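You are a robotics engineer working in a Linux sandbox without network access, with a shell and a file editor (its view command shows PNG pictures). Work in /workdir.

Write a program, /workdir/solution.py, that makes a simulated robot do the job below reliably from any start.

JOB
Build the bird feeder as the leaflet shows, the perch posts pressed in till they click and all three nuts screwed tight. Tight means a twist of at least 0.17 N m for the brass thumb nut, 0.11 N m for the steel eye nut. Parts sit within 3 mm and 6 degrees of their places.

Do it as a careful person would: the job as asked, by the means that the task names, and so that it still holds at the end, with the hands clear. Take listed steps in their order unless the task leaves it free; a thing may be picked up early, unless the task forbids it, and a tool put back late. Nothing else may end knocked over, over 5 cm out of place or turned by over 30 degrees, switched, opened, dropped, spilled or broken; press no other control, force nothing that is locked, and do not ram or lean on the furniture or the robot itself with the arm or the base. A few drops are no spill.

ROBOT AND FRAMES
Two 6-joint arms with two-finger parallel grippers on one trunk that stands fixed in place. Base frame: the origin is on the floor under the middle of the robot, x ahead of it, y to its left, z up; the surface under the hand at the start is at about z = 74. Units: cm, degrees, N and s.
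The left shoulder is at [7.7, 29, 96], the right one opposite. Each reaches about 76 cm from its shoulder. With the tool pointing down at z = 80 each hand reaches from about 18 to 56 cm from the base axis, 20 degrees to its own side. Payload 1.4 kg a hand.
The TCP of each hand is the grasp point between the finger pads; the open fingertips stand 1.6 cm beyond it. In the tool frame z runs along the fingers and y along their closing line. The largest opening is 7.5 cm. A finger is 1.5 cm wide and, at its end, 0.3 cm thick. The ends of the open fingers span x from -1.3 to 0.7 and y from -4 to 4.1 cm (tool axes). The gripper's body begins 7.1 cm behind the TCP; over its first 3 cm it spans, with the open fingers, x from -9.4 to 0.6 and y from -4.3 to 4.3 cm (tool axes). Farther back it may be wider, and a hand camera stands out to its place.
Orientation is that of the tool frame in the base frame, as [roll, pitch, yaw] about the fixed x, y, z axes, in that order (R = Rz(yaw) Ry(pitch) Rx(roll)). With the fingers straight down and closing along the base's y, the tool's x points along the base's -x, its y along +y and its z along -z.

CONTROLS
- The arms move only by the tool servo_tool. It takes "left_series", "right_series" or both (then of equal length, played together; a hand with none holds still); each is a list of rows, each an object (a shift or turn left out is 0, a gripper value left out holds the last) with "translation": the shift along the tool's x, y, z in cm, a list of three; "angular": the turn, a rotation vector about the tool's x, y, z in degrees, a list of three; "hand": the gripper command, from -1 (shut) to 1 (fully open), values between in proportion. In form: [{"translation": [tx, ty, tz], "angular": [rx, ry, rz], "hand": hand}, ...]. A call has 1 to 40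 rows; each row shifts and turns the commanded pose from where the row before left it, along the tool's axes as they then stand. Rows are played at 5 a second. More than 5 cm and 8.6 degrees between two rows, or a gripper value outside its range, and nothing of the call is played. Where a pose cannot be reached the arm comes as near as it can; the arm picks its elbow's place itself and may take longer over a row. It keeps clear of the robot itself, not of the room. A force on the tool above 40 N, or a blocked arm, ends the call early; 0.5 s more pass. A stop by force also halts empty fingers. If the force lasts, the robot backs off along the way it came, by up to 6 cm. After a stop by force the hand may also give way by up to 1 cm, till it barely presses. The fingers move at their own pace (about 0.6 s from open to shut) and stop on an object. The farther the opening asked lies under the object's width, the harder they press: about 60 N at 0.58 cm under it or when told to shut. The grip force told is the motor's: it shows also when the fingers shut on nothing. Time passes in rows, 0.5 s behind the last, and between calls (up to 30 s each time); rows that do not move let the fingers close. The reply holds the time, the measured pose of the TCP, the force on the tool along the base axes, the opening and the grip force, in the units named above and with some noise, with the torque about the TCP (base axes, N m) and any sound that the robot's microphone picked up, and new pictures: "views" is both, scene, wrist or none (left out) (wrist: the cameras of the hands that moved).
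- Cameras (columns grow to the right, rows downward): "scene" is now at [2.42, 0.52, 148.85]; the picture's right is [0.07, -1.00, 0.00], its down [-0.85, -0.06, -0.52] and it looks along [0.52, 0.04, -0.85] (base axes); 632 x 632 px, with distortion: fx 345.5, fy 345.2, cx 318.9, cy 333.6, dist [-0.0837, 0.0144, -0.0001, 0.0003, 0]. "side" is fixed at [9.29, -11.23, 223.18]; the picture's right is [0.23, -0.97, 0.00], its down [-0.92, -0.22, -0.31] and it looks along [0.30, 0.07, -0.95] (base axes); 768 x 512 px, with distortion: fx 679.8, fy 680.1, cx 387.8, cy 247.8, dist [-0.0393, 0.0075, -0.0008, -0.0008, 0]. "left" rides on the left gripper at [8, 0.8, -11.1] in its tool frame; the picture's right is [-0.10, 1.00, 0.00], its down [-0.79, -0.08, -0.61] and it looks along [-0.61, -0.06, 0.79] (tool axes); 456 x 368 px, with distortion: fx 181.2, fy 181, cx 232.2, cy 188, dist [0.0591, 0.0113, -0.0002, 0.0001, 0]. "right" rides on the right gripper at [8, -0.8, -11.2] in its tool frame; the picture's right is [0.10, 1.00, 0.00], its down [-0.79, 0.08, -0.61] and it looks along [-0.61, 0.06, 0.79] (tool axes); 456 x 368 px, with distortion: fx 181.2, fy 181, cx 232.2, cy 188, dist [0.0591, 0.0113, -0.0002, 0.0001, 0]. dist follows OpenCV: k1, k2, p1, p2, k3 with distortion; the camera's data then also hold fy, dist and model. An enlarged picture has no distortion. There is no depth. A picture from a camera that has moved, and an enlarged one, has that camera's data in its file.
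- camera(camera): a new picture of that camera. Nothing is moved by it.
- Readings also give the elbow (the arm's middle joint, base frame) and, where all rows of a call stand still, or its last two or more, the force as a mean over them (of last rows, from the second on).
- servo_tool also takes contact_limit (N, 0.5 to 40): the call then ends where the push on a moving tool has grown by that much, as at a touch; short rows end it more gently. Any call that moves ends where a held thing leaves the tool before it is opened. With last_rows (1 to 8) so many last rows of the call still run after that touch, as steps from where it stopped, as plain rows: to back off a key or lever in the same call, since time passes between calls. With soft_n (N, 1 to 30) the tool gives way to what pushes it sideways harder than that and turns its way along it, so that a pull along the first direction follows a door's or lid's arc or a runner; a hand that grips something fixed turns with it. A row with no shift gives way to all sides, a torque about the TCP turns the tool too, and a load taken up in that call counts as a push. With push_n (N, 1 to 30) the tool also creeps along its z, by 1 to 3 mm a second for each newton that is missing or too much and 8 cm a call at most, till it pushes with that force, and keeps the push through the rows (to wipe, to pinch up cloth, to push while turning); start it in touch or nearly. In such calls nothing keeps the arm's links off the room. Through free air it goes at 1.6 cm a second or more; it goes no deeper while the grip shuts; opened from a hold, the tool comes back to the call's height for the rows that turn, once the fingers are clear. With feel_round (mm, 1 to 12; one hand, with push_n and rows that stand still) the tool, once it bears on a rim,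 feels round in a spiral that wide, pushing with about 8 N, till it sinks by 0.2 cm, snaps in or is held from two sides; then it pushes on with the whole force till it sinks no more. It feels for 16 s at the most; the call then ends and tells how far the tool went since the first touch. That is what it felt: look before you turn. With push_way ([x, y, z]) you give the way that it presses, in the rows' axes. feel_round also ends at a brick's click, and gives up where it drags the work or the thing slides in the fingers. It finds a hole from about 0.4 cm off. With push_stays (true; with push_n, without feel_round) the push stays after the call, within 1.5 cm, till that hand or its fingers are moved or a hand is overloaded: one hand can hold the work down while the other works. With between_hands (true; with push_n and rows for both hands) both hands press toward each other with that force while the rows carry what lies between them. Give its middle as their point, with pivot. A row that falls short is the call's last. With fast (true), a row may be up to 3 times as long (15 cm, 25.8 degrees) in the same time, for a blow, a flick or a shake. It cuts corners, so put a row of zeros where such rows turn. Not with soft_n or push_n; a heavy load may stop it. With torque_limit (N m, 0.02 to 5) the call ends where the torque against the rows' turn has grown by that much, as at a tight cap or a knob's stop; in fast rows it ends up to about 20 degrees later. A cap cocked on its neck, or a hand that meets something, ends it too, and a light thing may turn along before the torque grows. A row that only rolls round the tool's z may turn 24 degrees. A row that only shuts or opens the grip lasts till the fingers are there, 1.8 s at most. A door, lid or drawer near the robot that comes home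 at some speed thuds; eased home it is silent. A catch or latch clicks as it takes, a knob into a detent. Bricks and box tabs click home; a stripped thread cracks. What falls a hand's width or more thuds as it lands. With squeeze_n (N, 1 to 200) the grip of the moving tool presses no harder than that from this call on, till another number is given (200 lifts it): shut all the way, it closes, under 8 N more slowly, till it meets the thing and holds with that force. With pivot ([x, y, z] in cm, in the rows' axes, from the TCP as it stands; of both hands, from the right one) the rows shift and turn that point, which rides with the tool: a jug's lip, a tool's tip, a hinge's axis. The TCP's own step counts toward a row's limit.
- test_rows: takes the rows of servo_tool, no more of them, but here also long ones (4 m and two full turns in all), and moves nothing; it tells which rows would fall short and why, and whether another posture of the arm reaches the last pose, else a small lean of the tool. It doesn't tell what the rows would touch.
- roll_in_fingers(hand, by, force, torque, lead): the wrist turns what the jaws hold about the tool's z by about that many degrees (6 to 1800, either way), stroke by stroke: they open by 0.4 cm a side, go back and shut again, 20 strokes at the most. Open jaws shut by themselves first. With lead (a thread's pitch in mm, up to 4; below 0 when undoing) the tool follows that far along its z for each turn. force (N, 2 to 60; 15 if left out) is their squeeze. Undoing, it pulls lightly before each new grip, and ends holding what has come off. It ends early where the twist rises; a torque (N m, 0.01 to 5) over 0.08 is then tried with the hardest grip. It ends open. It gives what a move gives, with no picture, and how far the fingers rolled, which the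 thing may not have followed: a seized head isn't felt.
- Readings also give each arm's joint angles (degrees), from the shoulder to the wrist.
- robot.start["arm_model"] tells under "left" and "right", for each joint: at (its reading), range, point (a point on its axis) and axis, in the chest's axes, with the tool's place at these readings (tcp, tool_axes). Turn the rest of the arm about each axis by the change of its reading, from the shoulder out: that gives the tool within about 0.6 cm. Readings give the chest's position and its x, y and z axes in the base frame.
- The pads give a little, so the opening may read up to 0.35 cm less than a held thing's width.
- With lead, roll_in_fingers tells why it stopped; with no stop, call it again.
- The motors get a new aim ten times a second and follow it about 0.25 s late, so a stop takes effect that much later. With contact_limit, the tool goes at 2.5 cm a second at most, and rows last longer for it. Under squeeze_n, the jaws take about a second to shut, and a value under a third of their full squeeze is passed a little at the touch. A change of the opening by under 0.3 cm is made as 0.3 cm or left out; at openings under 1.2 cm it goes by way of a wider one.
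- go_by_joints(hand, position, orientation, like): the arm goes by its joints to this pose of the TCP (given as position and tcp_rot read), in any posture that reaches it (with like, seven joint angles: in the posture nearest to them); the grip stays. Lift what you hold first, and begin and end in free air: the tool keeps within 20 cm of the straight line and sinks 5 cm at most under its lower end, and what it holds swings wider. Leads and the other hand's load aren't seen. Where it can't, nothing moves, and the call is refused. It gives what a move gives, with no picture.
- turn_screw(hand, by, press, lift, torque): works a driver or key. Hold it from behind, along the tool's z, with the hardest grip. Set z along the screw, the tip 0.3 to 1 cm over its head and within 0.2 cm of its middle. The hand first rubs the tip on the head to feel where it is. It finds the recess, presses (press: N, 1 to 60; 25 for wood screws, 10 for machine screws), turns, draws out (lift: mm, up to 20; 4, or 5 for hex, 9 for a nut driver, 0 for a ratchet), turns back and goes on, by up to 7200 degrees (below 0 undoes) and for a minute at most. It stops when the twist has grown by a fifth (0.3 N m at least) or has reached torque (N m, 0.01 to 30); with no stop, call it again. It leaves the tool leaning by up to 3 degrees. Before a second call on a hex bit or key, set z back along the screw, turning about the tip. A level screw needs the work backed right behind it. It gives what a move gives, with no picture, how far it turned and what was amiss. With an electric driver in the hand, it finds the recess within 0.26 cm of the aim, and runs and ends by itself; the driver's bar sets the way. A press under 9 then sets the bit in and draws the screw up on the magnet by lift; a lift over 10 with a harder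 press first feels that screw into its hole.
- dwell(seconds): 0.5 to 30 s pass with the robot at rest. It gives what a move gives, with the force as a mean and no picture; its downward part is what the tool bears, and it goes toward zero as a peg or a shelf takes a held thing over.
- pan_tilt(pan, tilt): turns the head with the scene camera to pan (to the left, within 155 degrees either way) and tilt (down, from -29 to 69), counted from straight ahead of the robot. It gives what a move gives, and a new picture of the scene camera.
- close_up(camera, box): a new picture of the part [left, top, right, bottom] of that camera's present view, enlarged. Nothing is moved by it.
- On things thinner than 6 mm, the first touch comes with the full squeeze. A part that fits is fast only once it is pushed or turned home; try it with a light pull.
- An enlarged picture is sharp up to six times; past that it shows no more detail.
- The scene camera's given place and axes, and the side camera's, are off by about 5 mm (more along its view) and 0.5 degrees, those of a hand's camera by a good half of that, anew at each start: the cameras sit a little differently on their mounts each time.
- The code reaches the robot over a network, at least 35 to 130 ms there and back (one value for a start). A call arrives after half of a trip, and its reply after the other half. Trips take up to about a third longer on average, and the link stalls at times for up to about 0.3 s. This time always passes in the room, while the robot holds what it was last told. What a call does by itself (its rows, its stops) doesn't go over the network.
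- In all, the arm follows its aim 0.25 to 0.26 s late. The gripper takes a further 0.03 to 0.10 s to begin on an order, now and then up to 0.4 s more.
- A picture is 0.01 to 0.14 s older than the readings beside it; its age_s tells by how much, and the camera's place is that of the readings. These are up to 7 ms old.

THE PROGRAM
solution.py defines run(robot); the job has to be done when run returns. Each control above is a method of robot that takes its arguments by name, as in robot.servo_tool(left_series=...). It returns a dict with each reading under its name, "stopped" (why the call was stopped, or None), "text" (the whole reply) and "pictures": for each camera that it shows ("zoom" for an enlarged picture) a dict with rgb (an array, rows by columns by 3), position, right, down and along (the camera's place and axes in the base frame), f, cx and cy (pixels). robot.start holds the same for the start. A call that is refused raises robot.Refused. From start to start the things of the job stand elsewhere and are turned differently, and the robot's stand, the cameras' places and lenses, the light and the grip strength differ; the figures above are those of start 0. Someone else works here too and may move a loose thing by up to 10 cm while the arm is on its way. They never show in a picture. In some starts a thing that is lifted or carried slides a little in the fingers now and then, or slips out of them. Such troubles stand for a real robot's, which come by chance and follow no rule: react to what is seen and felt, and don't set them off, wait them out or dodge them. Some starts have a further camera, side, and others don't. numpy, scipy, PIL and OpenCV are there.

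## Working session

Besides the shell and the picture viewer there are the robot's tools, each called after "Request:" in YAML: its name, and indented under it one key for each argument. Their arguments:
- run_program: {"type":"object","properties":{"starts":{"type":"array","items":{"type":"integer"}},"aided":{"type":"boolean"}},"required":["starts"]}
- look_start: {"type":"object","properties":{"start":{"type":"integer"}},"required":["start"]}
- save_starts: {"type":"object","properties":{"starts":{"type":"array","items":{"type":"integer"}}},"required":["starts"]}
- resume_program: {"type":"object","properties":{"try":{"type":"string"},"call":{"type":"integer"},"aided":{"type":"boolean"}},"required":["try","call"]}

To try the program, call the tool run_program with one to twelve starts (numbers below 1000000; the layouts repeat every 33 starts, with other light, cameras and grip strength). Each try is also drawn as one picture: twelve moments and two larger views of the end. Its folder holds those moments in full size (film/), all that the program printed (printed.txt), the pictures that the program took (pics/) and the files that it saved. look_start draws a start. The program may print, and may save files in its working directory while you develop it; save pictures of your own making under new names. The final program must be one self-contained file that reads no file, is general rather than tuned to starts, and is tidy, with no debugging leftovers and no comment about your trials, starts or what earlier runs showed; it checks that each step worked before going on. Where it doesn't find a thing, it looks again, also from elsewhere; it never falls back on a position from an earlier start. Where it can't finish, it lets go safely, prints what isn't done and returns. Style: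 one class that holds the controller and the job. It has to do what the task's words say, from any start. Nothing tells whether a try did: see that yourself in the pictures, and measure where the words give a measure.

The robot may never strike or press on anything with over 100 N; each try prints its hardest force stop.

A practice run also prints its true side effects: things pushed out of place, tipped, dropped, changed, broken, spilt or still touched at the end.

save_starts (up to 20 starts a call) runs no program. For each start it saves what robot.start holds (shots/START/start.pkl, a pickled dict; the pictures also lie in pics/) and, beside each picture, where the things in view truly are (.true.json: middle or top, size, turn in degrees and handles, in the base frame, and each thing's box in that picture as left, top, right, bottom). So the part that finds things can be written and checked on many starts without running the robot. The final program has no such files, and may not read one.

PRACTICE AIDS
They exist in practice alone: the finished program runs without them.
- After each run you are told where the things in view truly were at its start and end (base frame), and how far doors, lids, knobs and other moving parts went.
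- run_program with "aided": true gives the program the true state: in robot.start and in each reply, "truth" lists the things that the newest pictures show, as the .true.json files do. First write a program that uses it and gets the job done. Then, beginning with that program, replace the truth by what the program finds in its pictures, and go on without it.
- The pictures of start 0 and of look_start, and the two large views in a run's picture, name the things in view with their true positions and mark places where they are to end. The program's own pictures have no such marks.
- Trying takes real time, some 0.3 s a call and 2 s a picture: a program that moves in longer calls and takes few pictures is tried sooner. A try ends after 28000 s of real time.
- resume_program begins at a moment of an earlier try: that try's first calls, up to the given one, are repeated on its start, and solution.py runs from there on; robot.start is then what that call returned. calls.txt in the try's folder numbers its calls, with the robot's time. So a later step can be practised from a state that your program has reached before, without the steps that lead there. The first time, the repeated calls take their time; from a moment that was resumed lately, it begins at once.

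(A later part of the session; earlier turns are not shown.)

```bash
cd /workdir && for d in runs/049*; do echo "$d pics $(ls $d/pics | wc -l) first $(ls -tr --time-style=+%T -l $d/pics | sed -n 2p | awk '{print $6}') last $(ls -t --time-style=+%T -l $d/pics | sed -n 2p | awk '{print $6,$7}') printed: $(head -c 300 $d/printed.txt | tr '\n' '|')"; done; tail -3 runs/049_start201/calls.txt; ls -l --time-style=+%T runs/049_start201 runs/049_start200
```

```text
runs/049_start200 pics 1152 first 00:00:00 last 00:00:00 000_left.json printed: 
runs/049_start201 pics 1204 first 00:00:00 last 00:00:00 000_left.json printed: The bird feeder is built.|
runs/049_start202 pics 1260 first 00:00:00 last 00:00:00 000_left.json printed: Setback: pan 1 is not where it was|Setback: the fingers missed post 4|Setback: post 4 sits badly in the fingers|Setback: out of reach|
runs/049_start203 pics 1222 first 00:00:00 last 00:00:00 000_left.json printed: Setback: a part slipped out of the fingers|Setback: a part slipped out of the fingers|
runs/049_start204 pics 1244 first 00:00:00 last 00:00:00 000_left.json printed: Setback: rail 2 is not where it was|Setback: the fingers missed post 4|
runs/049_start205 pics 1236 first 00:00:00 last 00:00:00 000_left.json printed: Setback: wedge does not go in|Setback: wedge sits badly in the fingers|Setback: roof has been moved|
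runs/049_start206 pics 1190 first 00:00:00 last 00:00:00 000_left.json printed: Setback: pane 1 jams|
runs/049_start207 pics 1192 first 00:00:00 last 00:00:00 000_left.json printed: Setback: pan 2 has been moved|
runs/049_start208 pics 1166 first 00:00:00 last 00:00:00 000_left.json printed: Setback: a part slipped out of the fingers|
runs/049_start209 pics 1212 first 00:00:00 last 00:00:00 000_left.json printed: Setback: a part slipped out of the fingers|
runs/049_start210 pics 304 first 00:00:00 last 00:00:00 000_left.json printed: Setback: a part slipped out of the fingers|Setback: there is no place to put wedge|Setback: there is no place to put wedge|Setback: there is no place to put wedge|Setback: there is no place to put wedge|Setback: there is no place to put wedge|Setback: there is no place to put wedge|Setback: there is
runs/049_start211 pics 1240 first 00:00:00 last 00:00:00 000_left.json printed: Setback: out of reach|Setback: a part slipped out of the fingers|Setback: a part slipped out of the fingers|
1268 1454.3 s close_up
1269 1455.6 s servo_tool
1270 1456.4 s servo_tool
runs/049_start200:
total 212
drwxr-xr-x 2 agent agent  36864 15:46:56 pics
-rw-r--r-- 1 agent agent      0 15:00:25 printed.txt
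-rw-r--r-- 1 agent agent 174406 15:00:25 solution.py

runs/049_start201:
total 1212
-rw-r--r-- 1 agent agent  28489 00:00:00 calls.txt
drwxr-xr-x 2 agent agent   4096 15:46:49 film
-rw-r--r-- 1 agent agent 985623 00:00:00 film.png
drwxr-xr-x 2 agent agent  36864 15:45:23 pics
-rw-r--r-- 1 agent agent     26 15:45:25 printed.txt
-rw-r--r-- 1 agent agent 174406 15:00:56 solution.py
```

View /workdir/runs/049_start201/film.png

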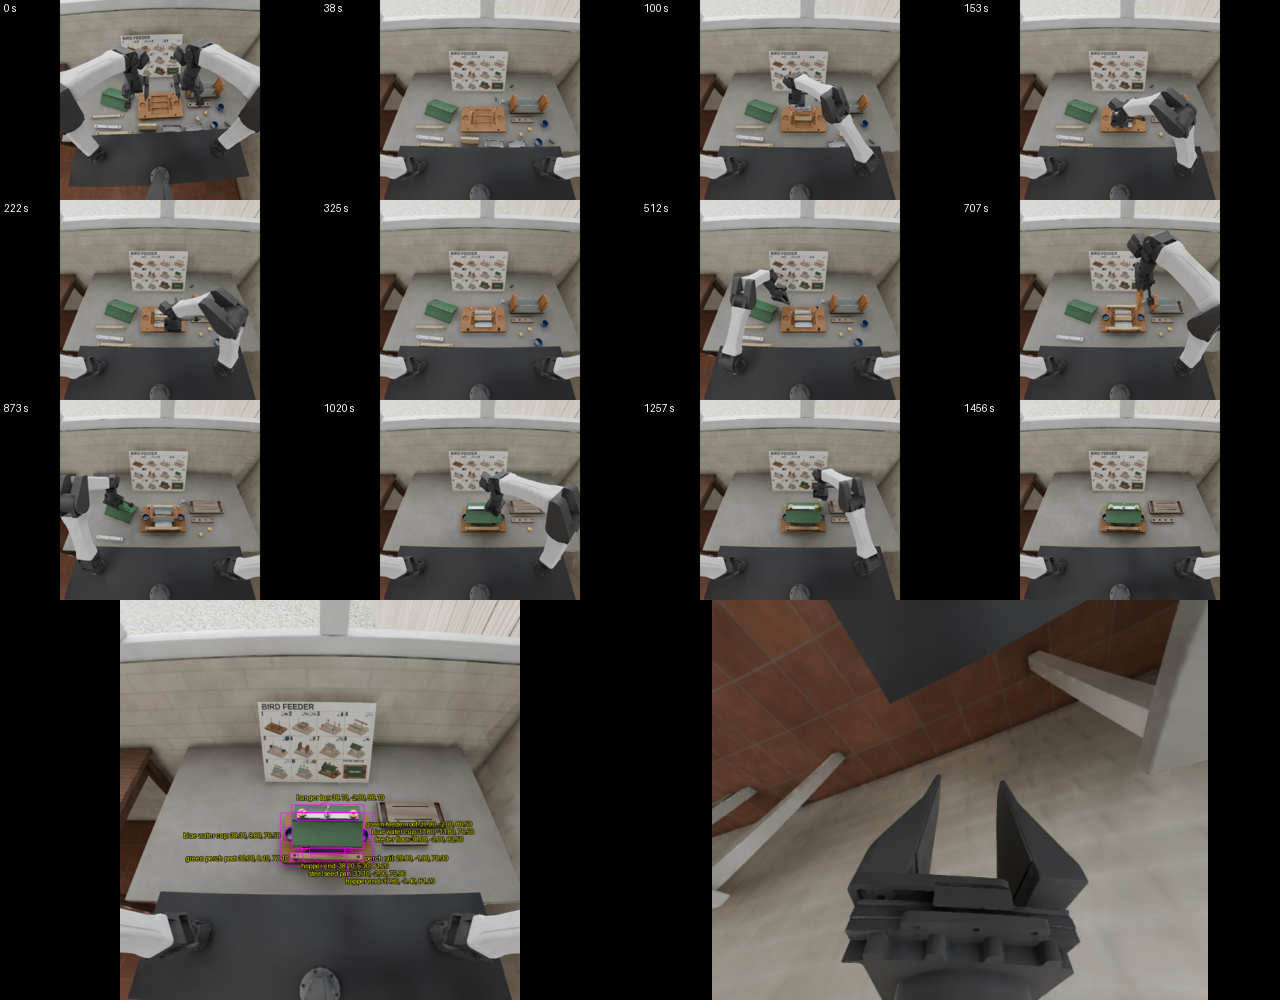

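```bash
cd /workdir && (dmesg 2>/dev/null | tail -3); cmp solution.py tmp/solution_049.py && echo same
```

```text
same
```

Request:
run_program:
  starts: [212,213,214,215,216,217,218,219,220,221]

```text
start 212: the program ran to its end; ended at 1656 s after 1404 calls; force stops 0; side effects: none; picture: runs/050_start212/film.png
truly, at the start (base frame, cm): feeder floor middle [49.3, 1.9, 82.5], turned -88.0 degrees; seed wedge middle [33.5, 9.5, 75.8], turned 92.0 degrees; steel seed pan middle [32.7, -5.1, 74.9], turned -94.0 degrees; blue water cup middle [50.3, -46.5, 75.5], turned 4.0 degrees; perch rail middle [38.0, 30.7, 74.5], turned -80.0 degrees; hopper end middle [59.4, -18.4, 80.8], turned -94.0 degrees; clear hopper pane middle [55.8, -28.7, 78.4], turned -94.0 degrees; steel seed pan middle [39.5, -24.1, 74.9], turned -95.0 degrees; blue water cup middle [38.8, -45.3, 75.5], turned -5.0 degrees; perch rail middle [44.2, 34.6, 74.5], turned -94.0 degrees; hopper end middle [57.7, -39.5, 80.8], turned 86.0 degrees; clear hopper pane middle [61.3, -29.2, 78.4], turned -94.0 degrees; green feeder roof middle [60.5, 37.7, 76.7], turned -12.0 degrees; hanger bar middle [30.3, 39.1, 74.8], turned -87.0 degrees; green perch post middle [32.3, -43.1, 74.8], turned -156.0 degrees; green perch post middle [66.8, 0.0, 74.8], turned 173.0 degrees
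truly, at the end (base frame, cm): feeder floor middle [39.6, 1.1, 82.5], turned -87.0 degrees; seed wedge middle [39.5, 1.2, 76.8], turned 93.0 degrees; steel seed pan middle [34.7, 0.9, 75.9], turned -87.0 degrees; blue water cup middle [39.0, 13.0, 76.5], turned -83.0 degrees; perch rail middle [31.4, 0.7, 78.3], turned -87.0 degrees; hopper end middle [39.2, 8.5, 81.2], turned -87.0 degrees; clear hopper pane middle [43.0, 1.4, 81.8], turned -87.0 degrees; steel seed pan middle [44.5, 1.4, 75.9], turned -87.0 degrees; blue water cup middle [40.2, -10.6, 76.5], turned 74.0 degrees; perch rail middle [47.7, 1.6, 78.3], turned 93.0 degrees; hopper end middle [40.0, -6.2, 81.2], turned 93.0 degrees; clear hopper pane middle [36.3, 1.0, 81.8], turned -87.0 degrees; green feeder roof middle [39.6, 1.2, 86.5], turned -87.0 degrees; hanger bar middle [39.6, 1.2, 90.1], turned 93.0 degrees; green perch post middle [31.8, -9.2, 77.1], turned -90.0 degrees; green perch post middle [47.3, 11.5, 77.1], turned 62.0 degrees
Setback: a part slipped out of the fingers
The bird feeder is built.

start 213: the program ran to its end; ended at 1675 s after 1450 calls; force stops 0; side effects: none; picture: runs/050_start213/film.png
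truly, at the start (base frame, cm): feeder floor middle [50.4, 4.2, 82.5], turned -88.0 degrees; seed wedge middle [32.3, 15.2, 75.8], turned 53.0 degrees; steel seed pan middle [31.3, -5.2, 74.9], turned 81.0 degrees; blue water cup middle [43.3, -50.9, 75.5], turned 104.0 degrees; perch rail middle [38.5, 34.5, 74.5], turned -90.0 degrees; hopper end middle [57.0, -18.6, 80.8], turned -92.0 degrees; clear hopper pane middle [53.9, -29.1, 78.4], turned -92.0 degrees; steel seed pan middle [38.3, -19.6, 74.9], turned 94.0 degrees; blue water cup middle [30.1, -32.9, 75.5], turned -168.0 degrees; perch rail middle [45.7, 37.8, 74.5], turned 90.0 degrees; hopper end middle [56.4, -39.8, 80.8], turned 88.0 degrees; clear hopper pane middle [59.5, -29.3, 78.4], turned -92.0 degrees; green feeder roof middle [60.4, 39.9, 76.7], turned 175.0 degrees; hanger bar middle [32.5, 35.8, 74.8], turned -79.0 degrees; green perch post middle [72.8, -29.6, 74.8], turned -109.0 degrees; green perch post middle [40.7, -45.4, 74.8], turned -1.0 degrees
truly, at the end (base frame, cm): feeder floor middle [39.6, 2.9, 82.5], turned -86.0 degrees; seed wedge middle [39.7, 3.0, 76.8], turned -86.0 degrees; steel seed pan middle [34.7, 2.5, 75.9], turned 94.0 degrees; blue water cup middle [38.9, 14.8, 76.5], turned 49.0 degrees; perch rail middle [31.4, 2.4, 78.3], turned -87.0 degrees; hopper end middle [39.2, 10.3, 81.2], turned -86.0 degrees; clear hopper pane middle [43.0, 3.3, 81.8], turned -86.0 degrees; steel seed pan middle [44.5, 3.2, 75.9], turned 94.0 degrees; blue water cup middle [40.4, -8.8, 76.5], turned -89.0 degrees; perch rail middle [47.8, 3.5, 78.3], turned -86.0 degrees; hopper end middle [40.1, -4.4, 81.2], turned 93.0 degrees; clear hopper pane middle [36.2, 2.7, 81.8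], turned -86.0 degrees; green feeder roof middle [39.7, 2.9, 86.5], turned 94.0 degrees; hanger bar middle [39.5, 2.9, 90.1], turned 94.0 degrees; green perch post middle [48.4, -6.5, 77.1], turned 15.0 degrees; green perch post middle [32.1, -7.6, 77.1], turned -99.0 degrees
Setback: wedge is not where it was
The bird feeder is built.

start 214: the program ran to its end; ended at 2214 s after 2133 calls; force stops 0; side effects: none; picture: runs/050_start214/film.png
truly, at the start (base frame, cm): feeder floor middle [45.7, 2.9, 82.5], turned 177.0 degrees; seed wedge middle [26.7, 22.0, 75.8], turned 103.0 degrees; steel seed pan middle [50.3, 22.6, 74.9], turned -19.0 degrees; blue water cup middle [30.6, -44.6, 75.5], turned -120.0 degrees; perch rail middle [33.5, 39.5, 74.5], turned -90.0 degrees; hopper end middle [52.7, -13.2, 80.8], turned -90.0 degrees; clear hopper pane middle [49.9, -23.8, 78.4], turned -90.0 degrees; steel seed pan middle [25.9, -15.3, 74.9], turned 100.0 degrees; blue water cup middle [57.9, -40.7, 75.5], turned -90.0 degrees; perch rail middle [38.8, 38.4, 74.5], turned -93.0 degrees; hopper end middle [52.7, -34.4, 80.8], turned 90.0 degrees; clear hopper pane middle [55.5, -23.8, 78.4], turned -90.0 degrees; green feeder roof middle [51.6, 42.2, 76.7], turned -77.0 degrees; hanger bar middle [27.3, 42.9, 74.8], turned -72.0 degrees; green perch post middle [27.7, -28.2, 74.8], turned 7.0 degrees; green perch post middle [25.9, 6.8, 74.8], turned 87.0 degrees
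truly, at the end (base frame, cm): feeder floor middle [34.6, 2.0, 82.5], turned 174.0 degrees; seed wedge middle [34.6, 2.0, 76.8], turned 175.0 degrees; steel seed pan middle [35.1, 6.8, 75.9], turned -6.0 degrees; blue water cup middle [46.3, 0.9, 76.5], turned -51.0 degrees; perch rail middle [35.4, 10.2, 78.3], turned 174.0 degrees; hopper end middle [27.2, 2.7, 81.2], turned -6.0 degrees; clear hopper pane middle [54.8, -22.1, 76.1], turned -101.0 degrees; steel seed pan middle [34.1, -2.8, 75.9], turned -5.0 degrees; blue water cup middle [22.9, 3.3, 76.5], turned 119.0 degrees; perch rail middle [33.8, -6.1, 78.3], turned -6.0 degrees; hopper end middle [41.9, 1.3, 81.2], turned 174.0 degrees; clear hopper pane middle [34.1, -1.3, 81.8], turned 174.0 degrees; green feeder roof middle [51.6, 42.2, 76.7], turned -77.0 degrees; hanger bar middle [27.3, 42.9, 74.8], turned -72.0 degrees; green perch post middle [45.4, 9.2, 77.1], turned 118.0 degrees; green perch post middle [25.5, 11.2, 77.1], turned 31.0 degrees
Setback: a part slipped out of the fingers
Setback: no pane is to be seen
Setback: no pane is to be seen
Setback: no pane is to be seen
Setback: no pane is to be seen
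Setback: no pane is to be seen
Setback: no pane is to be seen
Setback: no pane is to be seen
Stopped: no pane is to be seen
Not done: 1 x pane not fitted; 1 x roof not fitted; 1 x bar not fitted; 2 x thumb not fitted; 1 x eye not fitted

start 215: the program ran to its end; ended at 1627 s after 1266 calls; force stops 0; side effects: none; picture: runs/050_start215/film.png
truly, at the start (base frame, cm): feeder floor middle [46.8, 0.0, 82.5], turned 9.0 degrees; seed wedge middle [24.4, 6.0, 75.8], turned -92.0 degrees; steel seed pan middle [27.3, -10.5, 74.9], turned -90.0 degrees; blue water cup middle [33.7, -35.7, 75.5], turned -175.0 degrees; perch rail middle [32.1, 30.5, 74.5], turned -91.0 degrees; hopper end middle [53.2, -25.1, 80.8], turned -91.0 degrees; clear hopper pane middle [50.1, -35.7, 78.4], turned -91.0 degrees; steel seed pan middle [28.0, -24.3, 74.9], turned 91.0 degrees; blue water cup middle [37.5, -43.3, 75.5], turned -9.0 degrees; perch rail middle [37.2, 32.2, 74.5], turned -92.0 degrees; hopper end middle [52.7, -46.3, 80.8], turned 89.0 degrees; clear hopper pane middle [55.7, -35.8, 78.4], turned -91.0 degrees; green feeder roof middle [51.2, 33.1, 76.7], turned -72.0 degrees; hanger bar middle [26.1, 23.7, 74.8], turned -90.0 degrees; green perch post middle [21.8, -5.5, 74.8], turned 30.0 degrees; green perch post middle [69.2, -38.8, 74.8], turned -135.0 degrees
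truly, at the end (base frame, cm): feeder floor middle [35.4, -1.0, 82.5], turned 11.0 degrees; seed wedge middle [35.4, -1.0, 76.8], turned 11.0 degrees; steel seed pan middle [34.4, 3.8, 75.9], turned 10.0 degrees; blue water cup middle [46.9, 1.2, 76.5], turned -163.0 degrees; perch rail middle [33.9, 7.0, 78.3], turned 11.0 degrees; hopper end middle [28.1, -2.4, 81.2], turned 11.0 degrees; clear hopper pane middle [34.6, 2.4, 81.8], turned 11.0 degrees; steel seed pan middle [36.3, -5.9, 75.9], turned 11.0 degrees; blue water cup middle [23.8, -3.3, 76.5], turned -132.0 degrees; perch rail middle [37.0, -9.1, 78.3], turned -169.0 degrees; hopper end middle [42.6, 0.4, 81.2], turned -169.0 degrees; clear hopper pane middle [36.0, -4.2, 81.8], turned 11.0 degrees; green feeder roof middle [35.4, -1.0, 86.5], turned 11.0 degrees; hanger bar middle [35.4, -1.1, 90.1], turned 11.0 degrees; green perch post middle [43.7, 8.9, 77.1], turned -130.0 degrees; green perch post middle [46.8, -7.2, 77.1], turned -73.0 degrees
Setback: roof is not where it was
The bird feeder is built.

start 216: the program ran to its end; ended at 1461 s after 1261 calls; force stops 0; side effects: none; picture: runs/050_start216/film.png
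truly, at the start (base frame, cm): feeder floor middle [43.0, -2.0, 82.5], turned -90.0 degrees; seed wedge middle [27.3, 5.8, 75.8], turned -91.0 degrees; steel seed pan middle [25.9, -11.4, 74.9], turned 115.0 degrees; blue water cup middle [33.7, -36.4, 75.5], turned 120.0 degrees; perch rail middle [36.0, 32.2, 74.5], turned -98.0 degrees; hopper end middle [53.1, -22.4, 80.8], turned -87.0 degrees; clear hopper pane middle [50.8, -33.2, 78.4], turned -87.0 degrees; steel seed pan middle [27.3, -25.5, 74.9], turned -90.0 degrees; blue water cup middle [30.8, -49.7, 75.5], turned -62.0 degrees; perch rail middle [55.0, 20.3, 74.5], turned -172.0 degrees; hopper end middle [54.0, -43.6, 80.8], turned 93.0 degrees; clear hopper pane middle [56.4, -32.9, 78.4], turned -87.0 degrees; green feeder roof middle [51.7, 38.0, 76.7], turned 113.0 degrees; hanger bar middle [28.0, 31.6, 74.8], turned -83.0 degrees; green perch post middle [22.6, -33.8, 74.8], turned -100.0 degrees; green perch post middle [33.9, -23.9, 74.8], turned -61.0 degrees
truly, at the end (base frame, cm): feeder floor middle [39.7, -0.8, 82.5], turned -90.0 degrees; seed wedge middle [39.6, -0.9, 76.8], turned -90.0 degrees; steel seed pan middle [44.5, -0.7, 75.9], turned 90.0 degrees; blue water cup middle [39.6, 11.0, 76.5], turned -104.0 degrees; perch rail middle [31.6, -0.8, 78.3], turned 90.0 degrees; hopper end middle [39.6, 6.6, 81.2], turned -89.0 degrees; clear hopper pane middle [43.0, -0.7, 81.8], turned 90.0 degrees; steel seed pan middle [34.9, -0.8, 75.9], turned -90.0 degrees; blue water cup middle [39.7, -12.6, 76.5], turned 29.0 degrees; perch rail middle [47.9, -0.8, 78.3], turned 90.0 degrees; hopper end middle [39.8, -8.2, 81.2], turned 91.0 degrees; clear hopper pane middle [36.3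, -0.8, 81.8], turned 90.0 degrees; green feeder roof middle [39.7, -0.8, 86.5], turned 90.0 degrees; hanger bar middle [39.7, -0.8, 90.1], turned -90.0 degrees; green perch post middle [31.5, -10.8, 77.1], turned 108.0 degrees; green perch post middle [47.8, 9.3, 77.1], turned 80.0 degrees
Setback: a part slipped out of the fingers
The bird feeder is built.

start 217: the program ran to its end; ended at 1118 s after 1038 calls; force stops 0; side effects: none; picture: runs/050_start217/film.png
truly, at the start (base frame, cm): feeder floor middle [49.2, 4.0, 82.5], turned -88.0 degrees; seed wedge middle [32.0, 13.0, 75.8], turned 119.0 degrees; steel seed pan middle [33.1, -1.0, 74.9], turned 116.0 degrees; blue water cup middle [54.4, -50.5, 75.5], turned 68.0 degrees; perch rail middle [37.5, 33.2, 74.5], turned -79.0 degrees; hopper end middle [56.1, -19.4, 80.8], turned -89.0 degrees; clear hopper pane middle [53.4, -30.0, 78.4], turned -89.0 degrees; steel seed pan middle [28.5, -26.1, 74.9], turned 85.0 degrees; blue water cup middle [41.3, -25.8, 75.5], turned -90.0 degrees; perch rail middle [43.2, 34.7, 74.5], turned -90.0 degrees; hopper end middle [56.3, -40.6, 80.8], turned 91.0 degrees; clear hopper pane middle [59.0, -30.0, 78.4], turned -89.0 degrees; green feeder roof middle [59.6, 40.0, 76.7], turned -46.0 degrees; hanger bar middle [29.5, 38.1, 74.8], turned -74.0 degrees; green perch post middle [67.5, -27.0, 74.8], turned 128.0 degrees; green perch post middle [63.5, -6.1, 74.8], turned 158.0 degrees
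truly, at the end (base frame, cm): feeder floor middle [39.3, 3.1, 82.5], turned -87.0 degrees; seed wedge middle [39.4, 3.2, 76.8], turned 93.0 degrees; steel seed pan middle [44.3, 3.4, 75.9], turned 93.0 degrees; blue water cup middle [38.8, 14.9, 76.5], turned 8.0 degrees; perch rail middle [31.1, 2.8, 78.3], turned -87.0 degrees; hopper end middle [39.0, 10.5, 81.2], turned -87.0 degrees; clear hopper pane middle [44.5, -23.8, 74.1], turned -90.0 degrees; steel seed pan middle [34.4, 2.9, 75.9], turned 93.0 degrees; blue water cup middle [39.9, -8.7, 76.5], turned -42.0 degrees; perch rail middle [47.5, 3.5, 78.3], turned 92.0 degrees; hopper end middle [39.6, -4.2, 81.2], turned 92.0 degrees; clear hopper pane middle [35.9, 3.0, 81.8], turned -88.0 degrees; green feeder roof middle [59.6, 40.0, 76.7], turned -46.0 degrees; hanger bar middle [29.5, 38.1, 74.8], turned -74.0 degrees; green perch post middle [31.5, -7.2, 77.1], turned -27.0 degrees; green perch post middle [47.0, 13.5, 77.1], turned 68.0 degrees
Setback: a part slipped out of the fingers
Setback: a part slipped out of the fingers
Setback: pane 1 cannot be brought to its place
Setback: pane 1 cannot be brought to its place
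Setback: pane 1 cannot be brought to its place
Setback: pane 1 cannot be brought to its place
Setback: pane 1 cannot be brought to its place
Setback: pane 1 cannot be brought to its place
Setback: pane 1 cannot be brought to its place
Stopped: pane 1 cannot be brought to its place
Not done: 1 x pane not fitted; 1 x roof not fitted; 1 x bar not fitted; 2 x thumb not fitted; 1 x eye not fitted

start 218: the program ran to its end; ended at 1492 s after 1276 calls; force stops 0; side effects: none; picture: runs/050_start218/film.png
truly, at the start (base frame, cm): feeder floor middle [48.9, -2.9, 82.5], turned 97.0 degrees; seed wedge middle [28.8, 7.2, 75.8], turned -176.0 degrees; steel seed pan middle [28.9, -11.1, 74.9], turned -103.0 degrees; blue water cup middle [33.7, -41.3, 75.5], turned 100.0 degrees; perch rail middle [24.1, 33.9, 74.5], turned -88.0 degrees; hopper end middle [52.4, -27.5, 80.8], turned -89.0 degrees; clear hopper pane middle [49.7, -38.2, 78.4], turned -89.0 degrees; steel seed pan middle [27.0, -25.0, 74.9], turned -95.0 degrees; blue water cup middle [40.6, -50.4, 75.5], turned 137.0 degrees; perch rail middle [44.8, 29.1, 74.5], turned -94.0 degrees; hopper end middle [52.6, -48.7, 80.8], turned 91.0 degrees; clear hopper pane middle [55.3, -38.1, 78.4], turned -89.0 degrees; green feeder roof middle [67.1, 29.7, 76.7], turned 18.0 degrees; hanger bar middle [28.6, 31.4, 74.8], turned -90.0 degrees; green perch post middle [22.4, -9.1, 74.8], turned -122.0 degrees; green perch post middle [63.0, -47.9, 74.8], turned -159.0 degrees
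truly, at the end (base frame, cm): feeder floor middle [37.9, 0.3, 82.5], turned 96.0 degrees; seed wedge middle [37.9, 0.4, 76.8], turned 96.0 degrees; steel seed pan middle [42.8, 0.9, 75.9], turned -84.0 degrees; blue water cup middle [39.1, -11.5, 76.5], turned 167.0 degrees; perch rail middle [29.7, -0.6, 78.3], turned 96.0 degrees; hopper end middle [37.1, 7.6, 81.2], turned -84.0 degrees; clear hopper pane middle [41.3, 0.7, 81.8], turned -84.0 degrees; steel seed pan middle [32.9, -0.2, 75.9], turned -84.0 degrees; blue water cup middle [36.7, 12.1, 76.5], turned 83.0 degrees; perch rail middle [46.0, 1.1, 78.3], turned 96.0 degrees; hopper end middle [38.7, -7.0, 81.2], turned 96.0 degrees; clear hopper pane middle [34.5, 0.0, 81.8], turned 96.0 degrees; green feeder roof middle [37.9, 0.3, 86.5], turned -84.0 degrees; hanger bar middle [37.9, 0.2, 90.1], turned 96.0 degrees; green perch post middle [30.8, -10.5, 77.1], turned -151.0 degrees; green perch post middle [47.1, -8.8, 77.1], turned 74.0 degrees
Setback: post 1 sits badly in the fingers
The bird feeder is built.

start 219: the program ran to its end; ended at 1802 s after 1441 calls; force stops 0; side effects: none; picture: runs/050_start219/film.png
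truly, at the start (base frame, cm): feeder floor middle [46.8, 8.6, 82.5], turned 98.0 degrees; seed wedge middle [26.5, 16.3, 75.8], turned -88.0 degrees; steel seed pan middle [28.4, 1.2, 74.9], turned -111.0 degrees; blue water cup middle [41.7, -39.4, 75.5], turned 176.0 degrees; perch rail middle [43.9, 40.7, 74.5], turned -91.0 degrees; hopper end middle [51.6, -12.1, 80.8], turned -89.0 degrees; clear hopper pane middle [49.0, -22.7, 78.4], turned -89.0 degrees; steel seed pan middle [24.5, -21.2, 74.9], turned 100.0 degrees; blue water cup middle [32.9, -21.6, 75.5], turned -115.0 degrees; perch rail middle [34.9, 37.8, 74.5], turned -90.0 degrees; hopper end middle [51.9, -33.3, 80.8], turned 91.0 degrees; clear hopper pane middle [54.6, -22.6, 78.4], turned -89.0 degrees; green feeder roof middle [62.1, 47.9, 76.7], turned -51.0 degrees; hanger bar middle [28.0, 47.3, 74.8], turned 80.0 degrees; green perch post middle [35.6, -34.7, 74.8], turned -45.0 degrees; green perch post middle [60.9, -2.6, 74.8], turned 71.0 degrees
truly, at the end (base frame, cm): feeder floor middle [31.6, 3.7, 82.5], turned 84.0 degrees; seed wedge middle [31.5, 3.8, 76.8], turned -96.0 degrees; steel seed pan middle [36.4, 3.2, 75.9], turned -96.0 degrees; blue water cup middle [32.8, 15.5, 76.5], turned -161.0 degrees; perch rail middle [23.4, 4.6, 78.3], turned -96.0 degrees; hopper end middle [32.4, 11.0, 81.2], turned -96.0 degrees; clear hopper pane middle [35.0, 3.3, 81.8], turned 84.0 degrees; steel seed pan middle [26.6, 4.3, 75.9], turned 84.0 degrees; blue water cup middle [30.2, -8.1, 76.5], turned -151.0 degrees; perch rail middle [39.7, 2.8, 78.3], turned -96.0 degrees; hopper end middle [30.8, -3.7, 81.2], turned 83.0 degrees; clear hopper pane middle [28.2, 4.0,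 81.8], turned 84.0 degrees; green feeder roof middle [31.5, 3.7, 86.5], turned 84.0 degrees; hanger bar middle [31.5, 3.8, 90.1], turned -96.0 degrees; green perch post middle [40.8, 12.7, 77.1], turned 27.0 degrees; green perch post middle [24.5, 14.5, 77.1], turned 61.0 degrees
Setback: the left arm is too short for a pose
Setback: thumb 1 is not on its thread
The bird feeder is built.

start 220: the program ran to its end; ended at 1540 s after 1284 calls; force stops 0; side effects: none; picture: runs/050_start220/film.png
truly, at the start (base frame, cm): feeder floor middle [46.9, 1.1, 82.5], turned -93.0 degrees; seed wedge middle [30.6, 5.7, 75.8], turned -119.0 degrees; steel seed pan middle [32.9, -11.4, 74.9], turned -92.0 degrees; blue water cup middle [68.0, -49.4, 75.5], turned -91.0 degrees; perch rail middle [37.3, 34.1, 74.5], turned -88.0 degrees; hopper end middle [55.7, -24.4, 80.8], turned -90.0 degrees; clear hopper pane middle [52.9, -35.0, 78.4], turned -90.0 degrees; steel seed pan middle [35.7, -25.3, 74.9], turned -92.0 degrees; blue water cup middle [40.0, -46.3, 75.5], turned 171.0 degrees; perch rail middle [42.0, 29.7, 74.5], turned -90.0 degrees; hopper end middle [55.7, -45.6, 80.8], turned 90.0 degrees; clear hopper pane middle [58.5, -35.0, 78.4], turned -90.0 degrees; green feeder roof middle [56.9, 38.7, 76.7], turned 178.0 degrees; hanger bar middle [32.5, 26.5, 74.8], turned -88.0 degrees; green perch post middle [62.7, -8.7, 74.8], turned -128.0 degrees; green perch post middle [39.2, -56.7, 74.8], turned -82.0 degrees
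truly, at the end (base frame, cm): feeder floor middle [40.0, 0.4, 82.5], turned -92.0 degrees; seed wedge middle [40.0, 0.5, 76.8], turned -93.0 degrees; steel seed pan middle [35.0, 0.6, 75.9], turned -93.0 degrees; blue water cup middle [40.5, 12.2, 76.5], turned 103.0 degrees; perch rail middle [31.8, 0.8, 78.3], turned -92.0 degrees; hopper end middle [40.3, 7.8, 81.2], turned -92.0 degrees; clear hopper pane middle [43.4, 0.3, 81.8], turned 88.0 degrees; steel seed pan middle [44.8, 0.2, 75.9], turned -92.0 degrees; blue water cup middle [39.5, -11.3, 76.5], turned -115.0 degrees; perch rail middle [48.2, 0.1, 78.3], turned 88.0 degrees; hopper end middle [39.8, -7.0, 81.2], turned 87.0 degrees; clear hopper pane middle [36.6, 0.5, 81.8], turned 88.0 degrees; green feeder roof middle [40.0, 0.4, 86.5], turned 88.0 degrees; hanger bar middle [39.9, 0.4, 90.1], turned -92.0 degrees; green perch post middle [47.8, -9.9, 77.1], turned -47.0 degrees; green perch post middle [48.6, 10.1, 77.1], turned 79.0 degrees
The bird feeder is built.

start 221: the program ran to its end; ended at 1545 s after 1375 calls; force stops 0; side effects: none; picture: runs/050_start221/film.png
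truly, at the start (base frame, cm): feeder floor middle [43.0, -2.0, 82.5], turned -90.0 degrees; seed wedge middle [28.1, 6.6, 75.8], turned -109.0 degrees; steel seed pan middle [26.6, -9.6, 74.9], turned -74.0 degrees; blue water cup middle [46.5, -53.6, 75.5], turned 164.0 degrees; perch rail middle [34.7, 27.9, 74.5], turned -91.0 degrees; hopper end middle [51.2, -24.2, 80.8], turned -86.0 degrees; clear hopper pane middle [49.2, -35.0, 78.4], turned -86.0 degrees; steel seed pan middle [27.9, -31.0, 74.9], turned -94.0 degrees; blue water cup middle [34.2, -30.9, 75.5], turned 90.0 degrees; perch rail middle [39.4, 33.3, 74.5], turned -90.0 degrees; hopper end middle [52.8, -45.3, 80.8], turned 94.0 degrees; clear hopper pane middle [54.8, -34.6, 78.4], turned -86.0 degrees; green feeder roof middle [53.1, 31.4, 76.7], turned 113.0 degrees; hanger bar middle [26.5, 32.2, 74.8], turned 112.0 degrees; green perch post middle [42.2, -20.6, 76.7], turned -96.0 degrees; green perch post middle [62.2, -18.4, 74.8], turned -150.0 degrees
truly, at the end (base frame, cm): feeder floor middle [43.3, -2.3, 82.5], turned -89.0 degrees; seed wedge middle [43.4, -2.2, 76.8], turned -89.0 degrees; steel seed pan middle [38.5, -2.4, 75.9], turned -89.0 degrees; blue water cup middle [43.1, 9.5, 76.5], turned 102.0 degrees; perch rail middle [35.1, -2.4, 78.3], turned -89.0 degrees; hopper end middle [43.2, 5.1, 81.2], turned -89.0 degrees; clear hopper pane middle [46.7, -2.1, 81.8], turned -89.0 degrees; steel seed pan middle [48.2, -2.1, 75.9], turned 91.0 degrees; blue water cup middle [43.6, -14.0, 76.5], turned -178.0 degrees; perch rail middle [51.5, -2.1, 78.3], turned 91.0 degrees; hopper end middle [43.5, -9.7, 81.2], turned 91.0 degrees; clear hopper pane middle [40.0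, -2.4, 81.8], turned 91.0 degrees; green feeder roof middle [43.4, -2.3, 86.5], turned 91.0 degrees; hanger bar middle [43.4, -2.3, 90.1], turned 91.0 degrees; green perch post middle [35.0, 7.6, 77.1], turned -57.0 degrees; green perch post middle [51.7, -12.1, 77.1], turned -63.0 degrees
Setback: a part slipped out of the fingers
The bird feeder is built.
```

```bash
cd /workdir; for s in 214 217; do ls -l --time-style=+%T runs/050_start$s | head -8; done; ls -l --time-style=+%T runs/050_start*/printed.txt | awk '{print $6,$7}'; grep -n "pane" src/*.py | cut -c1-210
```

```text
total 1340
-rw-r--r-- 1 agent agent   48493 00:00:00 calls.txt
drwxr-xr-x 2 agent agent    4096 17:10:58 film
-rw-r--r-- 1 agent agent 1017261 00:00:00 film.png
drwxr-xr-x 2 agent agent  114688 17:09:14 pics
-rw-r--r-- 1 agent agent     404 17:09:24 printed.txt
-rw-r--r-- 1 agent agent  174406 15:54:13 solution.py
total 1256
-rw-r--r-- 1 agent agent   22895 00:00:00 calls.txt
drwxr-xr-x 2 agent agent    4096 16:36:23 film
-rw-r--r-- 1 agent agent 1034852 00:00:00 film.png
drwxr-xr-x 2 agent agent   36864 16:34:44 pics
-rw-r--r-- 1 agent agent     575 16:34:56 printed.txt
-rw-r--r-- 1 agent agent  174406 15:54:14 solution.py
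16:56:29 runs/050_start212/printed.txt
16:56:18 runs/050_start213/printed.txt
17:09:24 runs/050_start214/printed.txt
16:54:53 runs/050_start215/printed.txt
16:48:37 runs/050_start216/printed.txt
16:34:56 runs/050_start217/printed.txt
16:48:34 runs/050_start218/printed.txt
17:00:43 runs/050_start219/printed.txt
16:50:28 runs/050_start220/printed.txt
16:55:52 runs/050_start221/printed.txt
src/10_shapes.py:209:def pane_shape(a=6.9, b=0.15, high=7.6):
src/10_shapes.py:243:              cup=cup_shape(), end=end_shape(), pane=pane_shape(), roof=roof_shape(), bar=bar_shape(),
src/10_shapes.py:253:             rail=[(0, 0), (90, 0)], cup=[(0, 0), (180, 0), (90, 0)], pane=[(0, 0), (90, 0)],
src/27_grips.py:17:             pane=along((0, 2.5, 4.5), 6.8, 0.3, 0.12), thumb=[((0, 0, 0.95), X, 2.46, 0)],
src/27_grips.py:46:              pane=fitting([shift(0, v, 3.97) for v in (3.39, -3.39)], 1.4, [8.0], 6.9),
src/30_class.py:4:THINGS = ['floor', 'leaflet', 'roof', 'end 1', 'rack', 'end 2', 'pane 1', 'pane 2', 'rail 1', 'rail 2', 'holder', 'wedge',
src/30_class.py:7:MATES = dict(rail='post', end='rod', pane='end', roof='rod', bar='rod', thumb='rod', eye='bar')
src/30_class.py:11:STANDS = dict(end='rack', pane='rack', post='holder')
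src/30_class.py:12:SLOTS = dict(end=[turn(2, a) @ shift(-10.6, 0, 0.6) for a in (0, 180)], pane=[shift(0, y, 0.6) for y in (2.8, -2.8)],
src/30_class.py:229:        if kind(name) == 'pane' and name in self.things and (self.carrier(name) or self.guide(name) is not None) and not self.edge_on(picture, name):
src/30_class.py:244:        """Whether a picture shows a pane so narrow that it tells nothing about its place within its own plane."""
src/30_class.py:245:        return kind(name) == 'pane' and abs(unit((inv(self.pose(name)) @ self.pose(self.eye(picture['camera'])))[:3, 3] - 4 * UP)[1]) < 0.2
src/35_search.py:66:            if any(self.confirm(name, camera, [T], 0.25, 1.5, max(least, 0.4)) for T in places) or (kind(name) == 'pane' and not any_way_up):
src/37_watch.py:23:        if score < 0.4 + 0.01 * min(found['odd'], 35) + 0.15 * (kind(name) in ('pane', 'rod')):
src/37_watch.py:39:            A, rock = adjoint(inv(self.value[name]) @ shift(0, 0, 0.5)), 0.1 if kind(name) == 'pane' else 1
src/37_watch.py:41:        if self.parent[name] == 'rack' and kind(name) == 'pane':
src/45_choose.py:256:        if (move and move['cost'] < 5) or kind(name) == 'pane' or not self.can_take(name):
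src/55_fit_in.py:91:        inward = -0.06 * np.sign(place[1, 3]) * (kind(name) == 'pane')    # the groove's inner lip slopes into it
src/55_fit_in.py:134:                self.inspect('scene' if kind(name) == 'pane' else hand, name, ['floor'], 2.5)
src/55_fit_in.py:148:        clear = 0.65 if kind(name) == 'pane' else 0.3
src/55_fit_in.py:164:            play = dict(pan=0.65, pane=0.85).get(kind(name), 0.45)    # the height of a thin rim is hard to see
src/60_room.py:26:        for part in [n for n in self.group(name) if n == name or (kind(n) in ('pan', 'rail', 'end', 'pane') and (n in self.seat or name == 'rack'))]:
src/60_room.py:149:        if self.parent[name] or kind(name) in ('pane', 'end'):
src/60_room.py:207:            if kind(name) == 'pane':
src/60_room.py:221:        for other in self.loose_parts() + ['holder'] if kind(name) != 'pane' else ():
src/60_room.py:240:        gone = self.loose_parts('end') + self.loose_parts('pane')
src/70_job.py:39:        names = sorted(self.loose_parts(sort), key=lambda n: (self.parent[n] != 'floor', self.pose(n)[0, 3] * (-1 if sort == 'pane' else 1)))
src/70_job.py:43:            move = next(filter(None, map(self.plan, names[:1] if sort == 'pane' else names)), None)
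src/70_job.py:84:                    again = task == self.install and (self.setbacks % 2 or arguments == ('pane',))
```

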